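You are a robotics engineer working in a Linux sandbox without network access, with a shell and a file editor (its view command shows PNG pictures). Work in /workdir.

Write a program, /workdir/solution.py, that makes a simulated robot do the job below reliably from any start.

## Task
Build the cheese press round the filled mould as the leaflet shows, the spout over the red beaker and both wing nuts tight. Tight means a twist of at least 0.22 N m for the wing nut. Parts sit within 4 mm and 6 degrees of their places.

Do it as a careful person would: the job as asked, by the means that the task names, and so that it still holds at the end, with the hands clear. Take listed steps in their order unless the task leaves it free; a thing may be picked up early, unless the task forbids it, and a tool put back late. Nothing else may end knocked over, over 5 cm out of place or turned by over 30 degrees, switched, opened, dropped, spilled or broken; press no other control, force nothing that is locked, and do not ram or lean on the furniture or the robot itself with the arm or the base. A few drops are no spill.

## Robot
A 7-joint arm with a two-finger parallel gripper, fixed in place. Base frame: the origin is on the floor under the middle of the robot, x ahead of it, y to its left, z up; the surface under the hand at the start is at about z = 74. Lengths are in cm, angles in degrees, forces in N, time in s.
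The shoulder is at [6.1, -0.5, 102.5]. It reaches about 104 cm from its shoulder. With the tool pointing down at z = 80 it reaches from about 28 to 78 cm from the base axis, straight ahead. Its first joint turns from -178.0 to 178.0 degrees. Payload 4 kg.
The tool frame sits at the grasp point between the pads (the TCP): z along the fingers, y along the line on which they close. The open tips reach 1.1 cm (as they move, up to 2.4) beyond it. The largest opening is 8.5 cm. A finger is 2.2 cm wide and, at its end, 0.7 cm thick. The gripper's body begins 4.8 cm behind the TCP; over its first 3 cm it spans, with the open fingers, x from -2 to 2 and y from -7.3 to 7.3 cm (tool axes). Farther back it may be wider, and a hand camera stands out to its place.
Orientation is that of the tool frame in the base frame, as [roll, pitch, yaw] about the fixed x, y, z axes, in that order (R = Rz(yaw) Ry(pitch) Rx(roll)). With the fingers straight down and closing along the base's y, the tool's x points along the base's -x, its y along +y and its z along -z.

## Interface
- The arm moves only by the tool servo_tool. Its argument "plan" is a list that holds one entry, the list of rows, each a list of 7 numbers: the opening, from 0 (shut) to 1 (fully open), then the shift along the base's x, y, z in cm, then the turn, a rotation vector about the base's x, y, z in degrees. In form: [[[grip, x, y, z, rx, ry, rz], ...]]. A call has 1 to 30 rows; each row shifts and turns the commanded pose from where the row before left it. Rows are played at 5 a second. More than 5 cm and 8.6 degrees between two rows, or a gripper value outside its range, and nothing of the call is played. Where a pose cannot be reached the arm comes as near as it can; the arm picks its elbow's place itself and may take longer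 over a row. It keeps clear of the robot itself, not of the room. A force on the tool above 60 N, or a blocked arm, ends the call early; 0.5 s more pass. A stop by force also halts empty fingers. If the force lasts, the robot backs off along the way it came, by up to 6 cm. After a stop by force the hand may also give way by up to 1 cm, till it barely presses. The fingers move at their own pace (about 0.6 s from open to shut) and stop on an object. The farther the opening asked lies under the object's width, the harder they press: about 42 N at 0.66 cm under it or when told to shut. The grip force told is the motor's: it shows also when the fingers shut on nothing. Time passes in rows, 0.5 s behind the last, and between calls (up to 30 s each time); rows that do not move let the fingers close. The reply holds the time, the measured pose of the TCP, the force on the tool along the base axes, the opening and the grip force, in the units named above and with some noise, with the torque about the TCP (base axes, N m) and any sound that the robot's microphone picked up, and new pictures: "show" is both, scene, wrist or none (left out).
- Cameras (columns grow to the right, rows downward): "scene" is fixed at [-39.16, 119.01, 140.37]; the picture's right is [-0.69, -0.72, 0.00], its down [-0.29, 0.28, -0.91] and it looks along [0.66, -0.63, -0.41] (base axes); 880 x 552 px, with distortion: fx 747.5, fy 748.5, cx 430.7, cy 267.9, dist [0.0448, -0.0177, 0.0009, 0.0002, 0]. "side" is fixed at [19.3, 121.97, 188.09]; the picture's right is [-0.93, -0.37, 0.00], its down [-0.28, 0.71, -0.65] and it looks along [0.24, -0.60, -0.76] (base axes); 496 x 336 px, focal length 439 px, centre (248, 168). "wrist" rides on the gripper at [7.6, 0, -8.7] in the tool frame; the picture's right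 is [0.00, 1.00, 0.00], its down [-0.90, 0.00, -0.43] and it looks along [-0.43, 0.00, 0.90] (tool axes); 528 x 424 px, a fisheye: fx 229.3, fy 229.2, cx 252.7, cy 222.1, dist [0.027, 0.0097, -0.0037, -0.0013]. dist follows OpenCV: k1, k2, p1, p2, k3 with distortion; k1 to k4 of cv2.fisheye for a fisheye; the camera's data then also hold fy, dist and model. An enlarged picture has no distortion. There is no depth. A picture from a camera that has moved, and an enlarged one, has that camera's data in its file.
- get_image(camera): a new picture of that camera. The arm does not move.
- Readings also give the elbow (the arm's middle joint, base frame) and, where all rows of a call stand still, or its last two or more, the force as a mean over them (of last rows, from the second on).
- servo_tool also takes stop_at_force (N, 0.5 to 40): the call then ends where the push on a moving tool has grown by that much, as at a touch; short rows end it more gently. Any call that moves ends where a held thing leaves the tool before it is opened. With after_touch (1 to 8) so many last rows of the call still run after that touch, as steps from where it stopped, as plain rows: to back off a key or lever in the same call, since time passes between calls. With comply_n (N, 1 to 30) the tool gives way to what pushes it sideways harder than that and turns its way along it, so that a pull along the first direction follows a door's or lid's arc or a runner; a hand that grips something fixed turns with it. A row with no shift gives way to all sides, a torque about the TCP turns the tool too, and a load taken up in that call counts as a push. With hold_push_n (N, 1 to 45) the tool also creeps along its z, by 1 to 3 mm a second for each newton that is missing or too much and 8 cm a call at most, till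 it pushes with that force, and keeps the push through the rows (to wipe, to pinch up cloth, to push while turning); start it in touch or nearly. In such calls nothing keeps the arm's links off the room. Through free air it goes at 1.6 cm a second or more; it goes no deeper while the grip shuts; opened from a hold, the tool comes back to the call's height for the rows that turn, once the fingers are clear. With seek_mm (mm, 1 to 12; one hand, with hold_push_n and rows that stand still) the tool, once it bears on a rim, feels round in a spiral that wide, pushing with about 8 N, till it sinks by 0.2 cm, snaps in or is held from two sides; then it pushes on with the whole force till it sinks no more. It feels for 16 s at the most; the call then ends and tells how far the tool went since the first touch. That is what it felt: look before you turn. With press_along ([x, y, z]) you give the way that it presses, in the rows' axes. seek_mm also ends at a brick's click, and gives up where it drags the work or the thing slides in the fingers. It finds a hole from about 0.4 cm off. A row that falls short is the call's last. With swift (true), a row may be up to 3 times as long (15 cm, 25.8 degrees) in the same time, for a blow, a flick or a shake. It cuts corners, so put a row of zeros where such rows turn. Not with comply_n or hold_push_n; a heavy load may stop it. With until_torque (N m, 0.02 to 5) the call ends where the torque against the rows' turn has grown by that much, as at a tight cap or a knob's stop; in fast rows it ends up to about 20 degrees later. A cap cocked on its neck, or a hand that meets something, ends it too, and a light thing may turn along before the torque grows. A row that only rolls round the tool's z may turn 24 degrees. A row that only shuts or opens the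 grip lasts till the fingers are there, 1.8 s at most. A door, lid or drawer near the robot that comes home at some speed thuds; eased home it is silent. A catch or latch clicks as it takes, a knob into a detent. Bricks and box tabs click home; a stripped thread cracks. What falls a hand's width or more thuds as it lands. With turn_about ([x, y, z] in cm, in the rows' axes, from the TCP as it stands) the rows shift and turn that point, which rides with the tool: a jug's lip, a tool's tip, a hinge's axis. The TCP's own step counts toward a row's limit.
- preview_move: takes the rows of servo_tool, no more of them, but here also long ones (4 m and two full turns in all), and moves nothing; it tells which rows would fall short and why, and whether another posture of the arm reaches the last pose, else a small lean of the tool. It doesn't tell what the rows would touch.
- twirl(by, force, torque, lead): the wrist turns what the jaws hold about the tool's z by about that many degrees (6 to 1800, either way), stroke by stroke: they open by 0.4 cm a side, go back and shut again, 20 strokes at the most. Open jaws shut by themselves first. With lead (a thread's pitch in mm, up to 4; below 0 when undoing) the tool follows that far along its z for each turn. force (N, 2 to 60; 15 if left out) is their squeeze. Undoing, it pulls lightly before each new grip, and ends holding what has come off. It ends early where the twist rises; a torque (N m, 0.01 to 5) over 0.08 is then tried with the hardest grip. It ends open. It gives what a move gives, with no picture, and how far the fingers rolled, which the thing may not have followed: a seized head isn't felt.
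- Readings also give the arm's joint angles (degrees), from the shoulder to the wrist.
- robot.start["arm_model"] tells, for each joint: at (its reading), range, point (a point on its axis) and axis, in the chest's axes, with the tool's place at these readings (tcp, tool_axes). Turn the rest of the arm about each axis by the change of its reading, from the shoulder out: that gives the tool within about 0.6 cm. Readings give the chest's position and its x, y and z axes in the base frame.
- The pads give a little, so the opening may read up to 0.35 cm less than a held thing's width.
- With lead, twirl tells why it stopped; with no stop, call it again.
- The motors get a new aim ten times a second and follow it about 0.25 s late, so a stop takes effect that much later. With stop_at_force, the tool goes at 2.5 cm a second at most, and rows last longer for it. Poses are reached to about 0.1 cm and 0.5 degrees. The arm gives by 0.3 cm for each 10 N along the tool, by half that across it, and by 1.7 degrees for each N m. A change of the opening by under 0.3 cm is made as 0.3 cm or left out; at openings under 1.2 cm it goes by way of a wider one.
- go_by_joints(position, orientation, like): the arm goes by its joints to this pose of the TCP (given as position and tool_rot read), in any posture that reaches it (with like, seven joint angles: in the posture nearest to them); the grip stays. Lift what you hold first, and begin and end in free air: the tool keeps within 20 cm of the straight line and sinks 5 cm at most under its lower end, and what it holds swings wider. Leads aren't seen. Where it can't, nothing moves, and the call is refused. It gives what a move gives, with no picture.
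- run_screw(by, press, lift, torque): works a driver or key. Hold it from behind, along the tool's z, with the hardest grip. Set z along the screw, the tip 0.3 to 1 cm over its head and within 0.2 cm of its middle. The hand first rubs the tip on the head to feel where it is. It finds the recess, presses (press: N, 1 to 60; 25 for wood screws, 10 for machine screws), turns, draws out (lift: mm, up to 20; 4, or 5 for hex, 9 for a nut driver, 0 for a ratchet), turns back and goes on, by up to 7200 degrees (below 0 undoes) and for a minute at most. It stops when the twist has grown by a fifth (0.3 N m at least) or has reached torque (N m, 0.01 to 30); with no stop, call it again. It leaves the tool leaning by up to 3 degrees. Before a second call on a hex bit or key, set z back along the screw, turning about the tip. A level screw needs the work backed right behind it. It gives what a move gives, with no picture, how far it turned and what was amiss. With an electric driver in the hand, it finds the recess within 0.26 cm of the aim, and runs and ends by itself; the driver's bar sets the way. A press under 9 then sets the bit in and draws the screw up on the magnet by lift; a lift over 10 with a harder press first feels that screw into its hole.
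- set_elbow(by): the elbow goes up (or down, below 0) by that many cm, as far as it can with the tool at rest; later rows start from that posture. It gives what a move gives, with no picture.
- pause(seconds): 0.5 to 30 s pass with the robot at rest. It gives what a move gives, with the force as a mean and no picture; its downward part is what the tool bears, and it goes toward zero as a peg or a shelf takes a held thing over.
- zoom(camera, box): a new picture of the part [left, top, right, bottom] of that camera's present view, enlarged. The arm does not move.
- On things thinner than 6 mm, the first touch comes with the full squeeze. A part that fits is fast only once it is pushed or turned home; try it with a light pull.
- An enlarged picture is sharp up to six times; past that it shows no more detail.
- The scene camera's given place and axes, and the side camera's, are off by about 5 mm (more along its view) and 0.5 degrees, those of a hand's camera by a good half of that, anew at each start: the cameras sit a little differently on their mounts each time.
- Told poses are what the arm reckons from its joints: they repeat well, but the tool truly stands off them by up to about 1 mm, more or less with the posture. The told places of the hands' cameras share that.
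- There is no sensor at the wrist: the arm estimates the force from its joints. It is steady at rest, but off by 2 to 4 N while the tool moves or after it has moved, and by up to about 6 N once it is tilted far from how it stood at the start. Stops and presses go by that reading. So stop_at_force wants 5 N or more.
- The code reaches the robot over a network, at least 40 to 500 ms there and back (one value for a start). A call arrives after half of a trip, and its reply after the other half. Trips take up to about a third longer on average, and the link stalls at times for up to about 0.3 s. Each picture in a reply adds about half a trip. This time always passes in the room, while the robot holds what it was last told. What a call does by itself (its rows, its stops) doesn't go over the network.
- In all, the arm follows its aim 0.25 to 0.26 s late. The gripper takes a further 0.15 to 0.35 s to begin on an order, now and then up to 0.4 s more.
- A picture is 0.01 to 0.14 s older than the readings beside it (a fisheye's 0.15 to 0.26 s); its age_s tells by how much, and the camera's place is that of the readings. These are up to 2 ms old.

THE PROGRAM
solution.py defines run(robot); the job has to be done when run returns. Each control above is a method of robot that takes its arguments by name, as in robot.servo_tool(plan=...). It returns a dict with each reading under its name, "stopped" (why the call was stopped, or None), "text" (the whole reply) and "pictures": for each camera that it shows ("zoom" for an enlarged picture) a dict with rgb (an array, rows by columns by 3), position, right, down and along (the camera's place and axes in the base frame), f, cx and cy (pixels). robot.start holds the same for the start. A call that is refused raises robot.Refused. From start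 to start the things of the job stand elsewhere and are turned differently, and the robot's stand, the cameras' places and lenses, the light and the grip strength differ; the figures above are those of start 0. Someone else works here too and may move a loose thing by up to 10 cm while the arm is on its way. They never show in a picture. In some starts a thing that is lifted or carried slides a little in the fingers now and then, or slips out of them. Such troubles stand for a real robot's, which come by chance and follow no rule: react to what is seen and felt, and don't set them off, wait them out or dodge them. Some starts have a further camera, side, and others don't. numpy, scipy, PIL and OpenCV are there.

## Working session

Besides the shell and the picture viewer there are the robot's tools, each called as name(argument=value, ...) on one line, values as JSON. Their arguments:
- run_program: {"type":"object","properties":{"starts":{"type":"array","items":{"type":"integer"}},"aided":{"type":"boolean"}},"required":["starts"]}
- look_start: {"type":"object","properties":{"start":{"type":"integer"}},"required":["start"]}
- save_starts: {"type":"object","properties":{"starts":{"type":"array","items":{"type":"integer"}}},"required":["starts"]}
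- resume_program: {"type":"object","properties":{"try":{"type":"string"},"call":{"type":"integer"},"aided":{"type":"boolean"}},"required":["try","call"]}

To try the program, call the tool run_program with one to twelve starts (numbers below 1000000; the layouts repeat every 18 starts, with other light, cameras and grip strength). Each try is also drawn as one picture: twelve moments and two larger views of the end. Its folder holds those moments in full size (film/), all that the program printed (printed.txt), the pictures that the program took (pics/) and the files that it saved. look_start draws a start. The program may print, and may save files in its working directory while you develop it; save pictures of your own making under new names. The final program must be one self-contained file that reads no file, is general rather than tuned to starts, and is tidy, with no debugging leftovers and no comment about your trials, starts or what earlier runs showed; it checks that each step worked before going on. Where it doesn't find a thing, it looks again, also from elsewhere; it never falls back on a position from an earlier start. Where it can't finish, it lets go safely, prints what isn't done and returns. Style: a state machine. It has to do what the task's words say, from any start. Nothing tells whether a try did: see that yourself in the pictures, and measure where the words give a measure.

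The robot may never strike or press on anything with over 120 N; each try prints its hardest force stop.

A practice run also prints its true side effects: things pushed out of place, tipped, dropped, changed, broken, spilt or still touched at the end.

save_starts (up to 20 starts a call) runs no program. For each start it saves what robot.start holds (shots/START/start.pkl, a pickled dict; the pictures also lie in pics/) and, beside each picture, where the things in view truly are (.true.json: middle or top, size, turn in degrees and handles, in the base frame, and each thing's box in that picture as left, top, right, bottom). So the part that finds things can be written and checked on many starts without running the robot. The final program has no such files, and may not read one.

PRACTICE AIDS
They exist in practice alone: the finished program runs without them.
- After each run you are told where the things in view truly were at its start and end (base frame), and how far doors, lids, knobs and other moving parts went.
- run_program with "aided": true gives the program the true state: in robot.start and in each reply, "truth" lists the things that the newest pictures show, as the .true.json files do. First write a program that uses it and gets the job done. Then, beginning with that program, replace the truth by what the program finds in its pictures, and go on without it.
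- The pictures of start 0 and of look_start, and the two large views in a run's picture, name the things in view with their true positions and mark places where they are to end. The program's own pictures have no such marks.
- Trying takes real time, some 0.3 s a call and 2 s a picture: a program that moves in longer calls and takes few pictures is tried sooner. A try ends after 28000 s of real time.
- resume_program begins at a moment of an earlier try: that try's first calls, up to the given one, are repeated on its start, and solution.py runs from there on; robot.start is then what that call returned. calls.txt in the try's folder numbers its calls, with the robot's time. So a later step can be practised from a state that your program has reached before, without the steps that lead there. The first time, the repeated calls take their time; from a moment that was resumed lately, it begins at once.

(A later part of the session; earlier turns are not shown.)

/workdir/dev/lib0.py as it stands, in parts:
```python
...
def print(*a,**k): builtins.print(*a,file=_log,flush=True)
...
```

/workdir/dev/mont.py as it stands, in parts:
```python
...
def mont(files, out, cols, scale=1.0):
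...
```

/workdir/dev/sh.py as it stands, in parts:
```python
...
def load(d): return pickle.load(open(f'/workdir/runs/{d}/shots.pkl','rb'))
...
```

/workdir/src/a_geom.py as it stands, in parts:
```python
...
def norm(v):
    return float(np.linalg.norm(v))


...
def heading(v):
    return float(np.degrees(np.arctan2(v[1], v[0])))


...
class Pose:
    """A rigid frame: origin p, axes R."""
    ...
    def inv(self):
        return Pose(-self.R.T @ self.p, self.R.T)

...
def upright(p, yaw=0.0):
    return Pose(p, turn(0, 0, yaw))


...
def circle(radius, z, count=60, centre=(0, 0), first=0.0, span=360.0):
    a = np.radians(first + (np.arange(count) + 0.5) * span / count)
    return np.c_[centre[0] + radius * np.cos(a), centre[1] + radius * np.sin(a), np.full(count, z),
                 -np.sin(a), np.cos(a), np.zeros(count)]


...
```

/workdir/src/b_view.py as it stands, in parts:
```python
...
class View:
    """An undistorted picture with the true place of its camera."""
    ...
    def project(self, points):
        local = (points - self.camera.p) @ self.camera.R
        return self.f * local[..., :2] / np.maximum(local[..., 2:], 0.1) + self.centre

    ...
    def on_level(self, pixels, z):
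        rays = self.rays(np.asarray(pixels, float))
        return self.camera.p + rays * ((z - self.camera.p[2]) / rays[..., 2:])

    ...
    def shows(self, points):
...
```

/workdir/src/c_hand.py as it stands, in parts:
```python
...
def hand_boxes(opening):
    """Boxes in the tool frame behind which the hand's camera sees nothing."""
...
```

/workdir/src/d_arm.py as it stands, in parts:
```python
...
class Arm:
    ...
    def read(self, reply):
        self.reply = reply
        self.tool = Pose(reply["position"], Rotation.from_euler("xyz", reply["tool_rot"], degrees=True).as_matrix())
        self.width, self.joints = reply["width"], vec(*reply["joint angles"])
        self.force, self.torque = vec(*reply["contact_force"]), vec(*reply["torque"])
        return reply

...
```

```bash
cd /workdir; cat src/c_hand.py src/d_arm.py; cat dev/dbg.py dev/e1.py dev/mont.py
```

```text
# ---------------------------------------------------------------- the hand

FULL_OPENING = 8.54
PAD_HALF_WIDTH = 1.1


def tip_reach(opening):
    """How far the finger tips stand beyond the TCP at this opening."""
    return np.sqrt(5.75 ** 2 - (opening / 2 - 0.57) ** 2) - 3.3


def hand_axes(azimuth, tilt=0.0):
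    """Fingers down with the camera toward the azimuth; a tilt points the fingers that way too."""
    return turn(0, 0, azimuth) @ turn(0, -tilt, 0) @ np.diag([1.0, -1.0, -1.0])


def hand_azimuth(R):
    return heading(R[:, 1]) + 90


def pad_edges():
    """The edges of the fully open pads that the hand's camera sees."""
    parts = []
    for side in (-1, 1):
        face, rubber, back = side * (FULL_OPENING / 2 + vec(0, 0.155, 0.662))
        parts += [segment((1.1, rubber, -2.4), (1.1, rubber, 0.6), 20),
                  segment((1.1, back, -2.4), (1.1, back, -0.3), 14),
                  segment((1.1, rubber, -2.657), (1.1, back, -2.657), 10),
                  segment((-1.1, face, -2.0), (-1.1, face, 0.6), 20),
                  segment((-0.6, face, 1.1), (0.6, face, 1.1), 14),
                  segment((1.0, rubber, 0.879), (1.0, back, 0.879), 10)]
    return np.vstack(parts)


def hand_boxes(opening):
    """Boxes in the tool frame behind which the hand's camera sees nothing."""
    tip, half = tip_reach(opening), opening / 2
    boxes = [((-4, -4.2, -14), (2.1, 4.2, -4.7))]
    for side in (-1, 1):
        for x, inner, outer, rear, front in ((1.17, half - 0.06, half + 0.75, tip - 3.85, tip + 0.06),
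                                             (0.85, half, half + 1.45, tip - 3.85, tip - 0.4),
                                             (2.1, half - 0.1, half + 4.0, -9.0, tip - 3.5),
                                             (2.1, half / 2, half, -9.0, tip - 5.0)):
            low, high = sorted((side * inner, side * outer))
            boxes.append(((-x, low, rear), (x, high, front)))
    return boxes


def hand_spheres(opening):
    """The hand and wrist as rows [centre, radius] in the tool frame."""
    tip, half = tip_reach(opening), opening / 2
    swing = tip - 1.1
    rows = [(0, 0, -z, 3.9) for z in (11, 14, 17)] + [(0, 0, -z, 4.8) for z in (21, 26, 31)]
    rows += [(0, y, z, 2.1) for y in (-1.7, 0, 1.7) for z in (-6.8, -8.5)]
    rows += [(-4.6, y, z, 1.4) for y in (-0.9, 0.9) for z in (-8.5, -9.7, -10.9)]
    rows += [(8.1, 0, -9.6, 2.3), (5.4, 0, -11.2, 1.2)] + [(6.2, y, -14.6, 2.0) for y in (-2.8, 0, 2.8)]
    for side in (-1, 1):
        rows += [(x, side * (half + 0.35), tip - z, 0.35) for x in (-0.7, 0, 0.7) for z in (0.4, 1.1, 2, 3.2)]
        rows += [(0, side * (half + 0.65), tip - z, 0.75) for z in (1.3, 2.3, 3.3)]
        for x in (-0.9, 0.9):
            rows += [(x * 1.3, side * (half + 0.8), tip - 4.4, 0.9), (x, side * (half + 2.4), tip - 5.0, 0.85),
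                     (x, side * (half / 2 + 4.3), 1.4 * swing - 6.9, 0.85), (x, side * 6.1, 2 * swing - 8.7, 0.85)]
    return np.array(rows, float)


# ---------------------------------------------------------------- the arm

class Setback(Exception):
    """A step did not go as it should; the state machine decides what follows."""


class Arm:
    """Moves, grips and takes pictures, and knows which poses it can reach."""

    def __init__(self, robot):
        self.robot = robot
        start = robot.start
        points = np.array(start["arm_model"]["point"])
        self.shoulder = vec(*start["chest position"]) + vec(*points[0, :2], points[1, 2])
        self.upper, self.fore = norm(points[3] - points[1]), norm(points[5] - points[3])
        self.hand = norm(start["arm_model"]["tcp"] - points[5])
        self.lens = start["pictures"]["wrist"]
        self.opening = FULL_OPENING
        self.read(start)
        self.told_mount = self.tool.inv() @ camera_of(self.lens)
        self.mount = self.told_mount

    def read(self, reply):
        self.reply = reply
        self.tool = Pose(reply["position"], Rotation.from_euler("xyz", reply["tool_rot"], degrees=True).as_matrix())
        self.width, self.joints = reply["width"], vec(*reply["joint angles"])
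        self.force, self.torque = vec(*reply["contact_force"]), vec(*reply["torque"])
        return reply

    # reach

    def bearing(self, point):
        return heading(point - self.shoulder)

    def posture(self, points, axes):
        """Wrist, elbow and joint angles for arrays of tool poses, with the elbow on top."""
        wrist = points - self.hand * axes[:, :, 2]
        span = np.linalg.norm(wrist - self.shoulder, axis=1)
        line = unit(wrist - self.shoulder)
        left = unit(np.cross(UP, line))
        cosine = np.clip((self.upper ** 2 + span ** 2 - self.fore ** 2) / (2 * self.upper * span), -1, 1)[:, None]
        upper = cosine * line + np.sqrt(1 - cosine ** 2) * np.cross(line, left)
        elbow = self.shoulder + self.upper * upper
        fore = unit(wrist - elbow)
        hinge = unit(np.cross(fore, axes[:, :, 2]) + 1e-6 * left)
        hinge *= np.where((hinge * left).sum(1) < -0.2, -1, 1)[:, None]

        def angle(a, b, axis):
            return np.degrees(np.arctan2((np.cross(a, b) * axis).sum(-1), (a * b).sum(-1)))

        joints = np.c_[np.degrees(np.arctan2(line[:, 1], line[:, 0])), angle(UP, upper, left), 0 * span,
                       angle(upper, fore, left), -angle(left, hinge, fore), angle(fore, axes[:, :, 2], hinge),
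                       -angle(hinge, -axes[:, :, 1], axes[:, :, 2])]
        return wrist, elbow, joints

    def slack(self, points, axes):
        """How far each tool pose is inside the arm's limits, in about cm; below 0 it is out of reach."""
        wrist, _, joints = self.posture(points, axes)
        span = np.linalg.norm(wrist - self.shoulder, axis=1)
        return np.min([self.upper + self.fore - 0.7 - span, span - 26.5, (113 - abs(joints[:, 5])) / 4,
                       (160 - abs(joints[:, 6])) / 4], axis=0)

    def slack_at(self, pose):
        return float(self.slack(pose.p[None], pose.R[None])[0])

    def between(self, a, b, step, degrees, roll=None):
        """Poses from a to b, as arrays; the hand turns the way round that the last joint allows."""
        first, last = (self.bearing(pose.p) + wrap(hand_azimuth(pose.R) - self.bearing(pose.p)) for pose in (a, b))
        if roll is not None:
            first += 360 * round((self.bearing(a.p) + roll - first) / 360)
        start = turn(0, 0, -first) @ a.R
        lean = rotvec_of(turn(0, 0, -last) @ b.R @ start.T)
        count = int(max(1, np.ceil(norm(b.p - a.p) / step), np.ceil((abs(last - first) + norm(lean)) / degrees)))
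        t = np.linspace(0, 1, count + 1)[:, None]
        axes = (Rotation.from_rotvec((first + t * (last - first)) * UP, degrees=True)
                * Rotation.from_rotvec(t * lean, degrees=True)).as_matrix() @ start
        return a.p + t * (b.p - a.p), axes

    # motion

    def play(self, points, axes, rest=1, **options):
        """Leads the tool through the poses. Gives whether a stop ended it early."""
        grip = self.opening / FULL_OPENING
        turns = Rotation.from_matrix(axes[1:] @ axes[:-1].transpose(0, 2, 1)).as_rotvec(degrees=True)
        rows = np.c_[np.full(len(turns), grip), np.diff(points, axis=0), turns].tolist() + [[grip] + [0.0] * 6] * rest
        for first in range(0, len(rows), 30):
            if self.read(self.robot.servo_tool(plan=[rows[first:first + 30]], **options))["stopped"]:
                return True
        return False

    def move(self, *goals, step=3.5, **options):
        points, axes = [self.tool.p[None]], [self.tool.R[None]]
        for index, (a, b) in enumerate(zip((self.tool,) + goals, goals)):
            leg = self.between(a, b, step, 8.2, None if index else self.joints[6])
            points.append(leg[0][1:])
            axes.append(leg[1][1:])
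        return self.play(np.vstack(points), np.vstack(axes), **options)

    def grip(self, opening):
        self.opening = float(np.clip(opening, 0, FULL_OPENING))
        self.read(self.robot.servo_tool(plan=[[[self.opening / FULL_OPENING] + [0.0] * 6]]))

    # pictures

    def zoom(self, box):
        height, width = self.lens["rgb"].shape[:2]
        box = np.clip(np.round(box), 0, [width, height, width, height]).astype(int).tolist()
        picture = self.robot.zoom(camera="wrist", box=box)["pictures"]["zoom"]
        tool = camera_of(picture) @ self.told_mount.inv()
        return View(picture, tool @ self.mount, (tool, hand_boxes(self.width)))

    def look_at(self, points, margin):
        """An enlarged picture that holds these points with a margin in cm."""
        local = (self.tool @ self.mount).inv() @ np.atleast_2d(points)
        ring = margin * np.array([toward(a) for a in range(0, 360, 45)])
        local = (local[:, None] + ring).reshape(-1, 3)
        local[:, 2] = np.maximum(local[:, 2], 0.55 * np.hypot(local[:, 0], local[:, 1]))
        lens = self.lens
        matrix = np.array([[lens["f"], 0, lens["cx"]], [0, lens["fy"], lens["cy"]], [0, 0, 1]])
        pixels = cv2.fisheye.distortPoints((local[:, :2] / local[:, 2:])[None], matrix, vec(*lens["dist"]))[0]
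        low, high = pixels.min(0), pixels.max(0)
        grow = np.maximum(0, 30 - (high - low) / 2)
        return self.zoom([*(low - grow), *(high + grow)])

    def calibrate(self):
        """Finds where the hand's camera truly sits from the edges of the open pads."""
        edges = pad_edges()
        views = [self.look_at(self.tool @ edges[edges[:, 1] * side > 0, :3], 1.1) for side in (-1, 1)]
        for view in views:
            view.camera, view.hand = self.mount, None
        across, along = np.arange(-0.8, 0.81, 0.06), np.arange(-2.0, 2.01, 0.12)
        shifts = np.stack(np.meshgrid(across, across, along), -1).reshape(-1, 3) @ self.mount.R.T
        scores = sum(view.edge_scores(edges[view.shows(edges[:, :3])], shifts, 3) for view in views)
        x, support = fit_edges(views, lambda x, view: lambda y: placed(Pose(y[:3], turn(*y[3:])), edges),
                               [*shifts[scores.argmax()], 0, 0, 0], vec(1, 1, 1, 0.4, 0.4, 0.4), (8, 5, 3, 2))
        if support > 0.75:
            self.mount = Pose(x[:3], turn(*x[3:])).inv() @ self.mount
        return support > 0.75


def camera_of(picture):
    u, _, v = np.linalg.svd(np.transpose([picture["right"], picture["down"], picture["along"]]))
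    return Pose(picture["position"], u @ v)




# ======================= DEV ONLY =======================
import pickle, time, builtins, traceback
np.set_printoptions(precision=2, suppress=True, linewidth=200)
_log = open('log.txt', 'w')
_shots = []
_clock = [0.0]
def log(*a): builtins.print(f'[{_clock[0]:.0f}]', *[round(float(x), 2) if isinstance(x, (float, np.floating)) else x for x in a], file=_log, flush=True)
_read = Arm.read
def read(self, reply):
    _clock[0] = reply['clock']
    return _read(self, reply)
Arm.read = read
_zoom = Arm.zoom
def zoom(self, box):
    v = _zoom(self, box); v.n = len(_shots)
    who = '/'.join(f.name for f in traceback.extract_stack()[-6:-1] if f.name not in ('look_at', 'run', '<module>', '<listcomp>', '_run_code','_run_module_as_main'))
    _shots.append(dict(png=cv2.imencode('.jpg', v.rgb, [1, 97, cv2.IMWRITE_JPEG_SAMPLING_FACTOR, cv2.IMWRITE_JPEG_SAMPLING_FACTOR_444])[1], f=v.f, centre=v.centre, cam=(v.camera.p, v.camera.R), tool=(v.hand[0].p, v.hand[0].R), width=self.width, t=_clock[0], who=who, fits=[]))
    return v
Arm.zoom = zoom
def dump(): pickle.dump(_shots, open('shots.pkl', 'wb'))
def say(a, tag=''):
    r = a.reply; log(tag, 'p', a.tool.p, 'rot', r['tool_rot'], 'q', a.joints, 'F', a.force, 'T', a.torque, 'w', a.width, r['finger_force'], r['stopped'] or '')
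def scene(a, P, rad=6):
    c = a.robot.start['pictures']['scene']; l = camera_of(c).inv() @ P; u, v = c['f'] * l[:2] / l[2] + [c['cx'], c['cy']]; h = max(46, c['f'] * rad / l[2])
    r = a.robot.zoom(camera='scene', box=[int(max(0, u - h * 1.59)), int(max(0, v - h)), int(min(880, u + h * 1.59)), int(min(552, v + h))])
    p = r['pictures']['zoom']; cam = camera_of(p)
    _shots.append(dict(png=cv2.imencode('.jpg', p['rgb'], [1, 92])[1], f=p['f'], centre=vec(p['cx'], p['cy']) - .5, cam=(cam.p, cam.R), tool=None, width=a.width, t=_clock[0], who='scene', fits=[]))
    log('scene shot', len(_shots) - 1)
def run(robot):
    a=Arm(robot); say(a,'start'); log(a.upper,a.fore,a.hand,a.shoulder)
    a.move(Pose([a.tool.p[0],a.tool.p[1],106],a.tool.R))
    def station(b,r,tilt=25,z=109): return Pose(a.shoulder*[1,1,0]+toward(b)*r+UP*z,hand_axes(b,tilt))
    a.move(station(-25,56)); say(a); log(a.posture(a.tool.p[None],a.tool.R[None])[2])
    log(a.read(robot.set_elbow(by=30))['text'].replace('\n','; ')); say(a,'elbow')
    log('cal',a.calibrate(),a.mount.p,a.mount.R[:,2])
    for b in (-25,12,48):
        a.move(station(b,52)); say(a)
        V=[a.zoom([60,30,265,290]),a.zoom([240,30,445,290])]
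        seen=[]
        for v in V:
            g=np.log(cv2.GaussianBlur(v.rgb,(0,0),1).astype(np.float32)+8); A=g[...,0]-g[...,1]; B=g[...,2]-g[...,1]
            gm=(A<-0.12)&(B<-0.05); A-=np.median(A[gm]); B-=np.median(B[gm]); L=g[...,1]-np.median(g[...,1][gm])
            m=((A>0.11)&(A<0.4)&(B>0.06)&(L>-0.2)).astype(np.uint8); m=cv2.morphologyEx(m,cv2.MORPH_CLOSE,np.ones((5,5)))
            n,l,st,ce=cv2.connectedComponentsWithStats(m)
            for k in range(1,n):
                P=v.on_level(ce[k],75.); ar=st[k,4]/v.pixels_per_cm(P)**2
                ring=(cv2.dilate((l==k).astype(np.uint8),np.ones((13,13)))>0)&(l!=k)
                if 1.5<ar<14 and v.shows(P[None])[0] and np.mean(abs(A[ring])<0.1)>0.6 and abs(a.bearing(P)-b)<22 and all(norm(P-q)>2 for q in seen):
                    seen.append(P)
        for P in seen: a.look_at(P,3.5); log('metal',len(_shots)-1,P)
    # servo precision
    a.move(station(0,55,30,102)); say(a,'at'); 
    for d in ([0,0,0],[.02,0,0],[.02,0,0],[.02,0,0],[0,.02,0],[0,.02,0],[0,.02,0],[0,0,0],[-.05,-.05,0],[0,0,-.05]):
        a.read(robot.servo_tool(plan=[[[1,*d,0,0,0]]])); log(d,a.tool.p,a.reply['tool_rot'])
    for r,t in((60,30),(40,30),(70,30),(62,10)):
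        G=station(20,r,t,102); a.move(G); log('err',a.tool.p-G.p,rotvec_of(a.tool.R@G.R.T),a.force)
        for k in range(2): a.move(G,rest=0); log('   err',a.tool.p-G.p,rotvec_of(a.tool.R@G.R.T))
    for rel,t in((60,30),(-90,30),(-140,20)):
        G=station(10,50,t,104); G.R=hand_axes(10+rel,t); a.move(G); log(a.joints,a.posture(a.tool.p[None],a.tool.R[None])[2])
        a.read(robot.set_elbow(by=30)); log('  ',a.joints,a.tool.p-G.p)
    for w in (4,2,1,0,3): a.grip(w); log(w,a.width,a.reply['finger_force'])
    dump()
import sys, cv2, numpy as np
def mont(files, out, cols, scale=1.0):
    ims=[cv2.imread(f) if isinstance(f,str) else f for f in files]
    ims=[cv2.resize(i,None,fx=scale,fy=scale,interpolation=cv2.INTER_AREA if scale<1 else cv2.INTER_CUBIC) for i in ims]
    h=max(i.shape[0] for i in ims); w=max(i.shape[1] for i in ims)
    rows=(len(ims)+cols-1)//cols
    M=np.zeros((rows*h,cols*w,3),np.uint8)
    for k,i in enumerate(ims):
        M[k//cols*h:k//cols*h+i.shape[0],k%cols*w:k%cols*w+i.shape[1]]=i
    cv2.imwrite(out,M)
if __name__=='__main__':
    mont(sys.argv[4:],sys.argv[1],int(sys.argv[2]),float(sys.argv[3]))
```

```bash
cd /workdir; cat dev/meas.py dev/m3.py dev/sh.py; for s in 1 3 6 7 8 11 15 16; do echo $s; grep metal runs/006_start$s/log.txt; done; ls start0/pics shots/0 shots/0/pics; python3 -c "
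import json
d=json.load(open('shots/0/pics/000_scene.true.json'))
print(json.dumps(d)[:2500])"
```

```text
exec(open('/workdir/dev/fing.py').read().split("if __name__")[0])
import json,glob
PADS=pads(8.54,0.155,0.662,-2.657,1.1,0.526)
def truth(s):
    T={}
    for f in glob.glob(f'/workdir/shots/{s}/pics/*.true.json'):
        for t in json.load(open(f))['things']:
            l=T.setdefault(t['name'],[])
            if not any(u['centre']==t['centre'] for u in l): l.append(t)
    return T
def boxes(w):
    e=np.sqrt(5.75**2-(w/2-0.57)**2)-4.4; B=[((-4,-8,-14),(2.1,8,-4.7))]
    for s in(-1,1):
        for x,y0,y1,z0,z1 in((1.2,w/2-.05,w/2+1.5,-2.8+e,1.2+e),(2.1,w/2+.1,w/2+4.5,-7,-2.4+e)):
            B.append(((-x,min(s*y0,s*y1),z0),(x,max(s*y0,s*y1),z1)))
    return B
def views(run):
    S=load(run); V=[View(c,NOM) for c in S[:2]]
    g=np.stack(np.meshgrid(np.arange(-.6,.61,.05),np.arange(-.6,.61,.05),np.arange(-1.6,1.61,.1),indexing='ij'),-1).reshape(-1,3)@NOM.R.T
    t=g[sum(v.edge_scores(PADS[v.shows(PADS[:,:3])],g,3) for v in V).argmax()]
    x,sup=fit_edges(V,lambda x,v:lambda y: placed(Pose(y[:3],turn(*y[3:])),PADS),np.r_[t,0,0,0],vec(1,1,1,.3,.3,.3),(8,5,3,2))
    mount=Pose(x[:3],turn(*x[3:])).inv()@NOM
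    W=[c for c in S if c['camera']=='wrist']
    tm=[Pose(c['p'],c['R']).inv()@told(c) for c in W]
    tm=Pose(np.median([t.p for t in tm],0),Rotation.from_matrix([t.R for t in tm]).mean().as_matrix())
    out=[]
    for c in S:
        if c.get('model'): continue
        if c['camera']=='wrist':
            tool=told(c)@tm.inv(); v=View(c,tool@mount,(tool,boxes(c['width'])))
        else: v=View(c,told(c))
        v.tag=c['tag']; v.kind=c['camera']; out.append(v)
    return out
def crop(v,E,im,m=30,size=600):
    px=(v.project(E[:,:3]))*2; lo=np.maximum(px.min(0)-m,0).astype(int); hi=np.minimum(px.max(0)+m,v.size*2).astype(int)
    c=im[lo[1]:hi[1],lo[0]:hi[0]]; s=size/max(c.shape[:2]); return cv2.resize(c,None,fx=s,fy=s,interpolation=cv2.INTER_CUBIC)
exec(open('/workdir/dev/meas.py').read())
def ortho(v,c,half,z,n=500):
    a=(np.arange(n)+.5)/n*2*half-half; X,Y=np.meshgrid(a,-a)
    P=np.stack([X+c[0],Y+c[1],np.full_like(X,z)],-1)
    return cv2.remap(v.rgb[:,:,::-1],v.project(P).astype(np.float32),None,cv2.INTER_CUBIC)
def grid(im,half):
    n=im.shape[0]
    for k in np.arange(-half,half+.01,.5):
        u=int((k+half)/2/half*n); col=(0,0,255) if abs(k)<1e-6 else (90,90,90)
        for t in range(0,n,6): im[t,min(u,n-1)]=col; im[min(u,n-1),t]=col
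    return im
if __name__=='__main__':
  ims=[]
  for s in (0,2,7,10,12):
    for v in views(f'005_start{s}'):
        if v.kind!='wrist' or v.f<800 or v.tag.startswith('fing'): continue
        hsv=cv2.cvtColor(v.rgb,cv2.COLOR_RGB2HSV); m=((hsv[...,1]<28)&(hsv[...,2]>170)).astype(np.uint8)
        m=cv2.morphologyEx(m,cv2.MORPH_CLOSE,np.ones((7,7)))
        n,l,st,ce=cv2.connectedComponentsWithStats(m)
        for k in range(1,n):
            P=v.on_level(ce[k],74.8); ppc=v.pixels_per_cm(P)
            if 2<st[k,4]/ppc**2<7 and st[k,:2].min()>0 and (st[k,:2]+st[k,2:4]).max()<527 and max(st[k,2:4])/ppc>3.3:
                yy,xx=np.nonzero(l==k); Q=v.on_level(np.c_[xx,yy],75.0)[:,:2]; w,e=np.linalg.eigh(np.cov(Q.T))
                if w[1]<1.2: continue
                im=ortho(v,P,3,75.0,600); a=heading(e[:,1])
                im=cv2.warpAffine(im,cv2.getRotationMatrix2D((299.5,299.5),-a,1),(600,600))
                d=turn(0,0,-a)@(v.camera.p-P); print(s,v.tag,P,a,d); ims.append(grid(im,3))
  mont(ims[:6],'v/a.png',3)
import pickle,sys,cv2,numpy as np
sys.path.insert(0,'/workdir/dev')
from mont import mont
def load(d): return pickle.load(open(f'/workdir/runs/{d}/shots.pkl','rb'))
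def bgr(c,label=None):
    im=np.ascontiguousarray(c['rgb'][:,:,::-1])
    if label is not None: cv2.putText(im,str(label),(4,16),0,0.55,(0,255,255),1)
    return im
1
[11] metal 4 [ 65.58 -24.92  75.  ]
[11] metal 5 [46.43 -8.11 75.  ]
[14] metal 8 [49.42 23.15 75.  ]
[18] metal 11 [49.43 24.82 75.  ]
3
[11] metal 4 [77.12 -8.17 75.  ]
[11] metal 5 [ 55.26 -35.77  75.  ]
[11] metal 6 [51.36 -8.36 75.  ]
[11] metal 7 [ 42.09 -12.64  75.  ]
[14] metal 10 [46.79  7.76 75.  ]
[14] metal 11 [77.   -9.17 75.  ]
6
[9] metal 4 [ 57.11 -24.47  75.  ]
[9] metal 5 [ 44.78 -16.31  75.  ]
[9] metal 6 [47.11 -2.88 75.  ]
[9] metal 7 [ 41.9  -12.12  75.  ]
[13] metal 10 [47.26  7.97 75.  ]
[13] metal 11 [47.39 -2.59 75.  ]
7
[13] metal 4 [ 49.59 -27.83  75.  ]
[13] metal 5 [ 43.4  -12.35  75.  ]
[19] metal 8 [44.3  16.72 75.  ]
8
[15] metal 6 [79.19 32.83 75.  ]
[19] metal 9 [27.51 39.9  75.  ]
11
[9] metal 4 [ 72.72 -25.71  75.  ]
[9] metal 5 [ 48.97 -27.69  75.  ]
[13] metal 8 [54.98  4.27 75.  ]
[13] metal 9 [48.83 20.83 75.  ]
15
[13] metal 4 [ 59.46 -35.44  75.  ]
[13] metal 5 [ 54.05 -18.67  75.  ]
[13] metal 6 [ 42.48 -11.55  75.  ]
[18] metal 9 [45.71 14.95 75.  ]
16
[19] metal 4 [84.   -7.14 75.  ]
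[19] metal 5 [ 63.67 -13.68  75.  ]
[22] metal 8 [83.95 -7.35 75.  ]
[26] metal 11 [42.92 34.   75.  ]
shots/0:
pics
start.pkl

shots/0/pics:
000_scene.json
000_scene.png
000_scene.true.json
000_side.json
000_side.png
000_side.true.json
000_wrist.json
000_wrist.png
000_wrist.true.json

start0/pics:
000_scene.json
000_scene.png
000_side.json
000_side.png
000_wrist.json
000_wrist.png
{"time_s": 0.0, "things": [{"name": "cheese press base", "centre": [60.7, 25.0, 85.6], "size": [27.0, 24.5, 23.1], "yaw": -90.0, "tilt": 0, "foot_top_z": [74.0, 97.1], "box": [327, 177, 481, 327]}, {"name": "whey beaker", "centre": [69.4, 65.6, 75.8], "size": [5.6, 5.6, 3.6], "yaw": 132.0, "tilt": 0, "foot_top_z": [74.0, 77.6], "box": [197, 332, 233, 366]}, {"name": "whey pan", "centre": [66.9, 49.0, 75.1], "size": [14.4, 17.8, 2.2], "yaw": -101.0, "tilt": 0, "foot_top_z": [74.0, 76.2], "box": [259, 300, 338, 347]}, {"name": "draining plate", "centre": [48.8, 71.6, 76.1], "size": [13.5, 13.5, 4.2], "yaw": 101.0, "tilt": 0, "foot_top_z": [74.0, 78.2], "box": [203, 377, 295, 449]}, {"name": "filled cheese mould", "centre": [47.0, 49.7, 77.3], "size": [10.0, 10.0, 6.6], "yaw": -81.0, "tilt": 0, "foot_top_z": [74.0, 80.6], "box": [337, 324, 399, 388]}, {"name": "cheese follower", "centre": [76.9, -19.0, 75.8], "size": [9.2, 9.2, 3.6], "yaw": 71.0, "tilt": 0, "foot_top_z": [74.0, 77.6], "box": [483, 214, 519, 235]}, {"name": "pusher block", "centre": [44.0, 37.8, 75.7], "size": [4.4, 4.4, 3.4], "yaw": -153.0, "tilt": 0, "foot_top_z": [74.0, 77.4], "box": [418, 331, 444, 360]}, {"name": "pressure bar", "centre": [70.8, 5.7, 74.9], "size": [25.0, 4.0, 1.8], "yaw": 3.0, "tilt": 0, "foot_top_z": [74.0, 75.8], "box": [404, 239, 498, 279]}, {"name": "top bar", "centre": [62.7, -0.7, 74.8], "size": [25.0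, 4.0, 1.6], "yaw": 0.0, "tilt": 0, "foot_top_z": [74.0, 75.6], "box": [450, 242, 545, 283]}, {"name": "gauge rod", "centre": [64.2, -10.9, 79.4], "size": [1.6, 1.6, 9.8], "yaw": -57.0, "tilt": 0, "foot_top_z": [74.5, 84.3], "box": [517, 208, 525, 237]}, {"name": "spring cup", "centre": [52.1, -27.1, 74.6], "size": [3.0, 3.0, 1.2], "yaw": 26.0, "tilt": 0, "foot_top_z": [74.0, 75.2], "box": [595, 239, 608, 248]}, {"name": "press spring", "centre": [78.3, -1.4, 75.8], "size": [2.2, 2.2, 3.6], "yaw": 45.0, "tilt": 0, "foot_top_z": [74.0, 77.6], "box": [443, 230, 453, 246]}, {"name": "thick washer", "centre": [48.6, 6.5, 74.4], "size": [2.4, 2.4, 0.8], "yaw": 59.0, "tilt": 0, "foot_top_z": [74.0, 74.8], "box": [518, 287, 529, 295]}, {"name": "spring cup", "centre": [42.0, 0.5, 74.6], "size": [3.0, 3.0, 1.2], "yaw": 151.0, "tilt": 0, "foot_top_z": [74.0, 75.2], "box": [559, 286, 575, 297]}, {"name": "press spring", "centre": [54.2, -12.3, 75.8], "size": [2.2, 2.2, 3.6], "yaw": 55.0, "tilt": 0, "foot_top_z": [74.0, 77.6], "box": [552, 245, 562, 262]}, {"name": "thick washer"
```

View /workdir/start0/pics/000_scene.png

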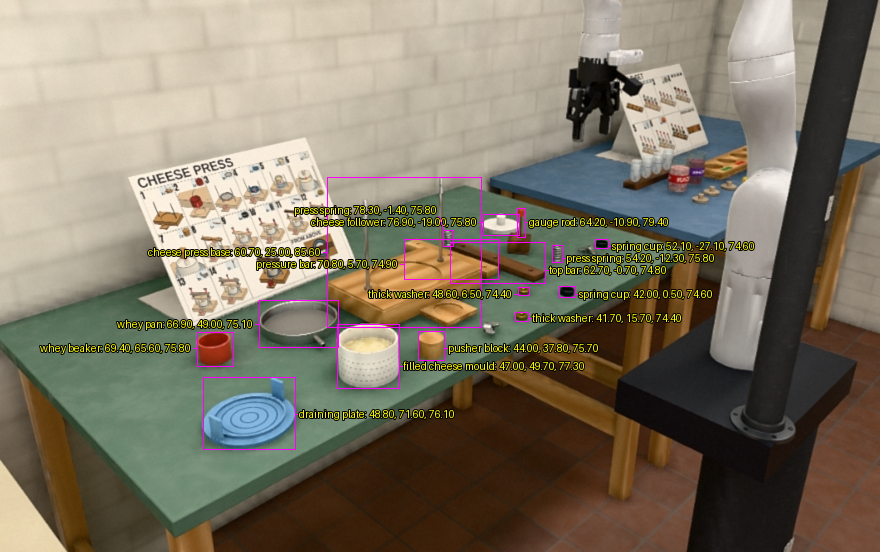

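```bash
cd /workdir; cat > dev/lib.py <<'EOF'
import pickle, sys, json, glob, os
sys.path.insert(0,'/workdir/dev')
from mont import mont
for _f in sorted(glob.glob('/workdir/src/*.py')): exec(compile(open(_f).read(),_f,'exec'))
np.set_printoptions(precision=2, suppress=True, linewidth=200)
def truth(s):
    T={}
    for f in glob.glob(f'/workdir/shots/{s%18}/pics/*.true.json'):
        for t in json.load(open(f))['things']:
            l=T.setdefault(t['name'],[])
            if not any(u['centre']==t['centre'] for u in l): l.append(t)
    return T
def rundir(r,s=None):
    return glob.glob(f'/workdir/runs/{int(r):03d}_start{s}')[0] if s is not None else f'/workdir/runs/{r}'
def mkview(c):
    v=View(dict(rgb=cv2.imdecode(c['png'],1),f=c['f'],cx=c['centre'][0]+.5,cy=c['centre'][1]+.5),Pose(*c['cam']),(Pose(*c['tool']),hand_boxes(c['width'])) if c['tool'] else None)
    v.who,v.t,v.fits,v.width=c['who'],c['t'],c['fits'],c['width']; return v
def shots(r,s=None): return pickle.load(open(rundir(r,s)+'/shots.pkl','rb'))
def views(r,s=None): return [mkview(c) for c in shots(r,s)]
def bgr(v,label=None,k=1):
    im=np.ascontiguousarray(v.rgb[:,:,::-1])
    if k!=1: im=cv2.resize(im,None,fx=k,fy=k,interpolation=cv2.INTER_CUBIC)
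    if label is not None: cv2.putText(im,str(label),(4,16),0,0.55,(0,255,255),1)
    return im
def draw(im,v,E,col=(0,0,255),k=1,vis=True):
    P=E[:,:3]
    if vis: P=P[v.shows(P)]
    for u in (v.project(P)+.5)*k-.5: cv2.circle(im,tuple(np.round(u*16).astype(int)),12,col,-1,cv2.LINE_AA,4)
    return im
EOF
python3 - <<'EOF'
exec(open('/workdir/dev/lib.py').read())
ims=[]
for s,I in {1:(4,5,8),3:(4,5,6,7,10),6:(4,5,6,7,10),7:(4,5,8),8:(6,9),11:(4,5,8,9),15:(4,5,6,9),16:(4,5,11)}.items():
    V=shots(6,s)
    for i in I: ims.append(bgr(mkview(V[i]),f'{s}:{i}'))
mont(ims,'v/a.png',6,0.55)
EOF
```

```text
(no output)
```

View /workdir/v/a.png

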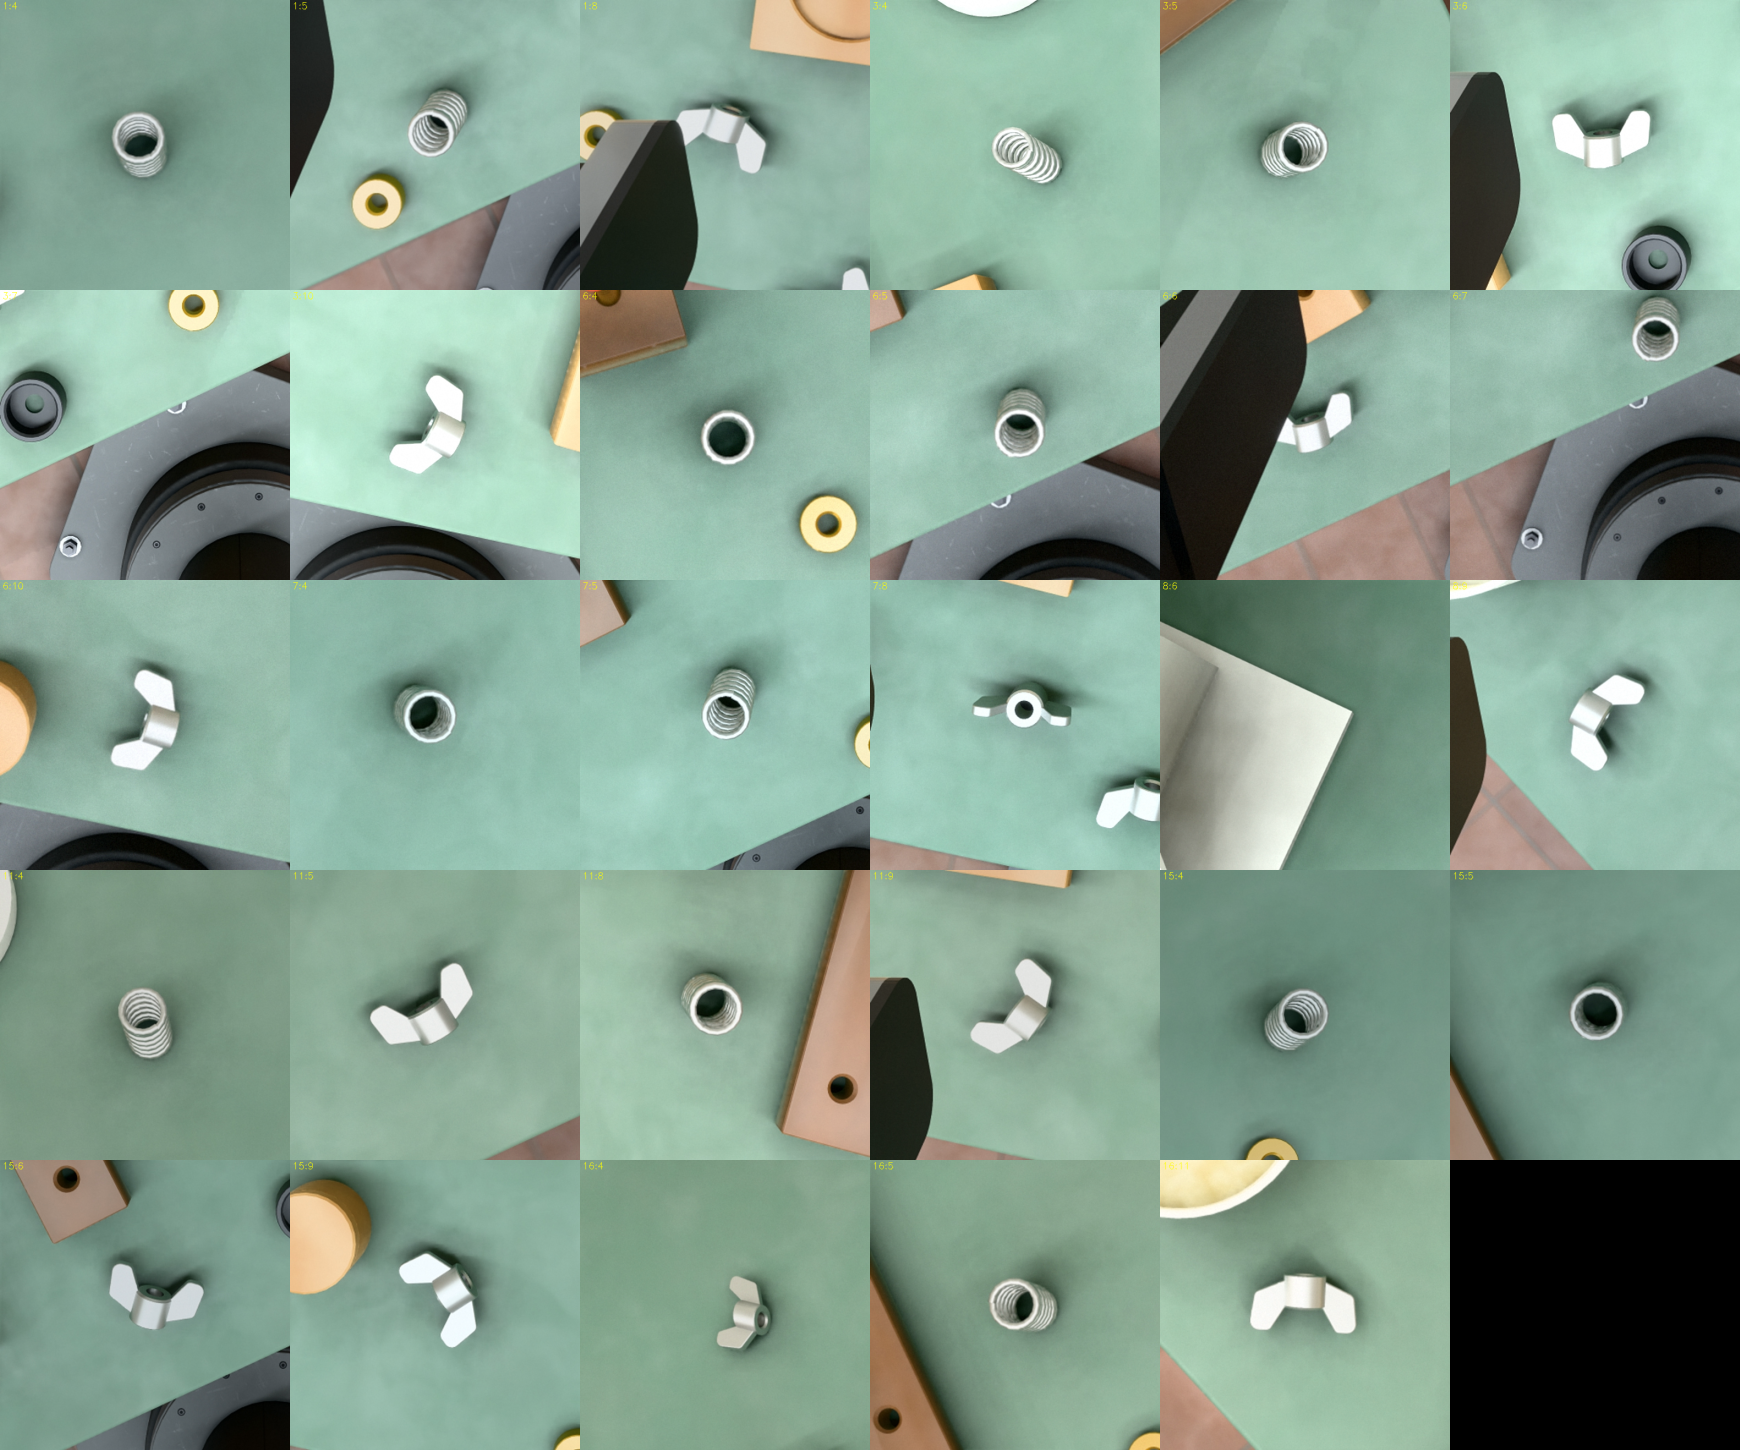

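```bash
cd /workdir; cat >> dev/lib.py <<'EOF'
def ortho(v,pose,half,n=500):
    a=(np.arange(n)+.5)/n*2*half-half; X,Y=np.meshgrid(a,-a)
    P=pose@np.stack([X,Y,0*X],-1)
    return cv2.remap(np.ascontiguousarray(v.rgb[:,:,::-1]),v.project(P).astype(np.float32),None,cv2.INTER_CUBIC)
def grid(im,half,st=.5):
    n=im.shape[0]
    for k in np.arange(-half,half+.01,st):
        u=int((k+half)/2/half*n); col=(0,0,255) if abs(k)<1e-6 else (90,90,90)
        for t in range(0,n,5): im[t,min(u,n-1)]=col; im[min(u,n-1),t]=col
    return im
EOF
python3 - <<'EOF'
exec(open('/workdir/dev/lib.py').read())
ims=[]
for s,i in ((3,6),(11,5),(16,11),(7,8),(15,6),(16,4)):
    v=mkview(shots(6,s)[i])
    hsv=cv2.cvtColor(v.rgb,cv2.COLOR_RGB2HSV); m=((hsv[...,1]<28)&(hsv[...,2]>150)).astype(np.uint8)
    m=cv2.morphologyEx(m,cv2.MORPH_CLOSE,np.ones((15,15)))
    n,l,st,ce=cv2.connectedComponentsWithStats(m)
    k=1+np.argmin([np.linalg.norm(ce[k]-264)+1000*(st[k,4]<1500) for k in range(1,n)])
    yy,xx=np.nonzero(l==k); Q=v.on_level(np.c_[xx,yy],74.8); w,e=np.linalg.eigh(np.cov(Q[:,:2].T)); P=Q.mean(0)
    po=upright(P,heading(e[:,1])); print(s,i,P,po.inv()@v.camera.p)
    ims.append(grid(ortho(v,po,3,600),3))
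mont(ims,'v/a.png',3)
EOF
```

```text
3 6 [51.44 -8.2  74.8 ] [-12.17 -10.09  45.3 ]
11 5 [ 48.99 -27.73  74.8 ] [ 3.66 -7.62 44.93]
16 11 [42.85 33.98 74.8 ] [ 4.69 -4.77 45.57]
7 8 [44.32 16.73 74.8 ] [ -6.49 -15.04  45.06]
15 6 [ 42.2  -11.45  74.8 ] [  0.14 -18.18  45.38]
16 4 [84.45 -7.11 74.8 ] [12.24 30.55 45.52]
```

View /workdir/v/a.png

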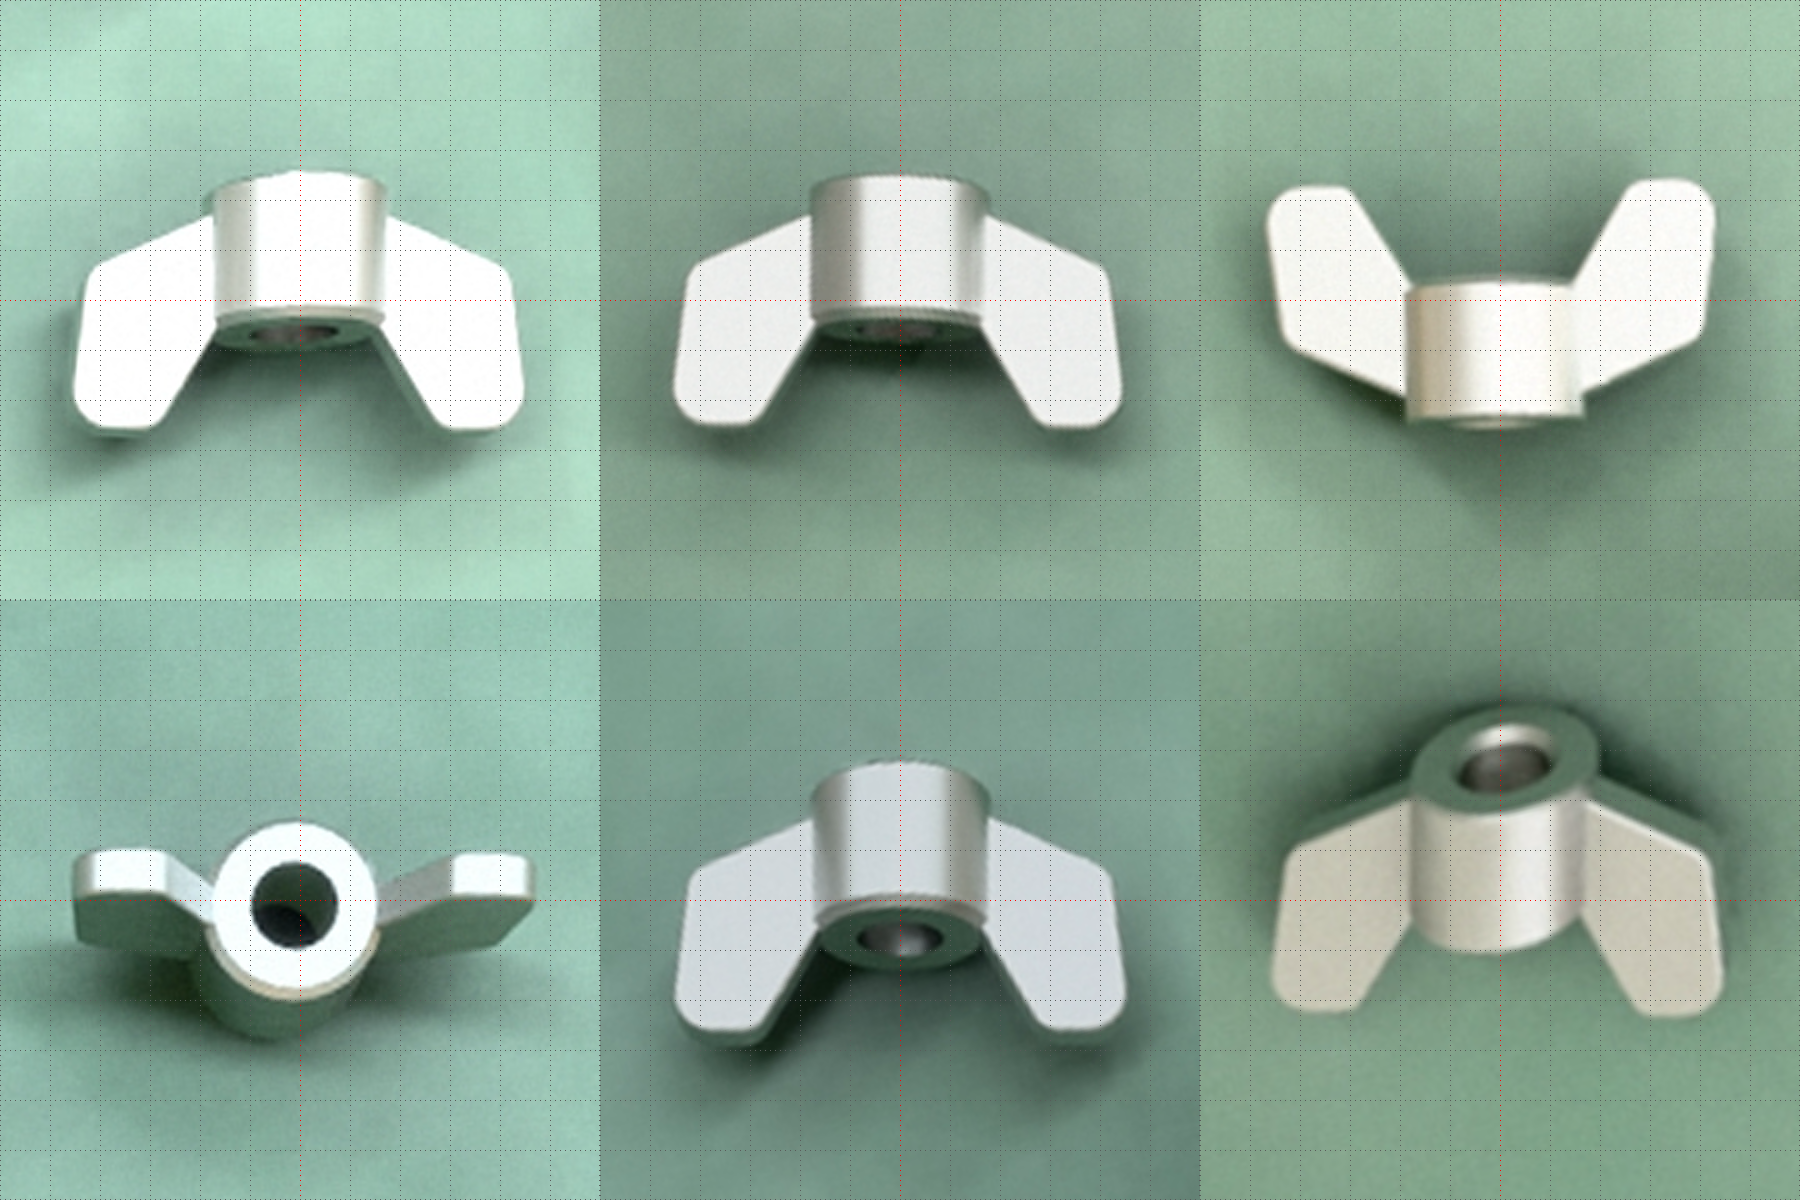

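```bash
cd /workdir
python3 - <<'EOF'
exec(open('/workdir/dev/lib.py').read())
ims=[]
for s in (3,8):
    V=[v for v in views(6,s)[2:] if v.f<700]
    print([round(v.f) for v in V],V[0].rgb.shape)
    for k in (4,5,2,3,0,1): ims.append(bgr(V[k],f'{s}:{k}'))
mont(ims,'v/a.png',6,0.62)
EOF
```

```text
[208, 208, 208, 208, 208, 208] (528, 528, 3)
[208, 208, 208, 208, 208, 208] (528, 528, 3)
```

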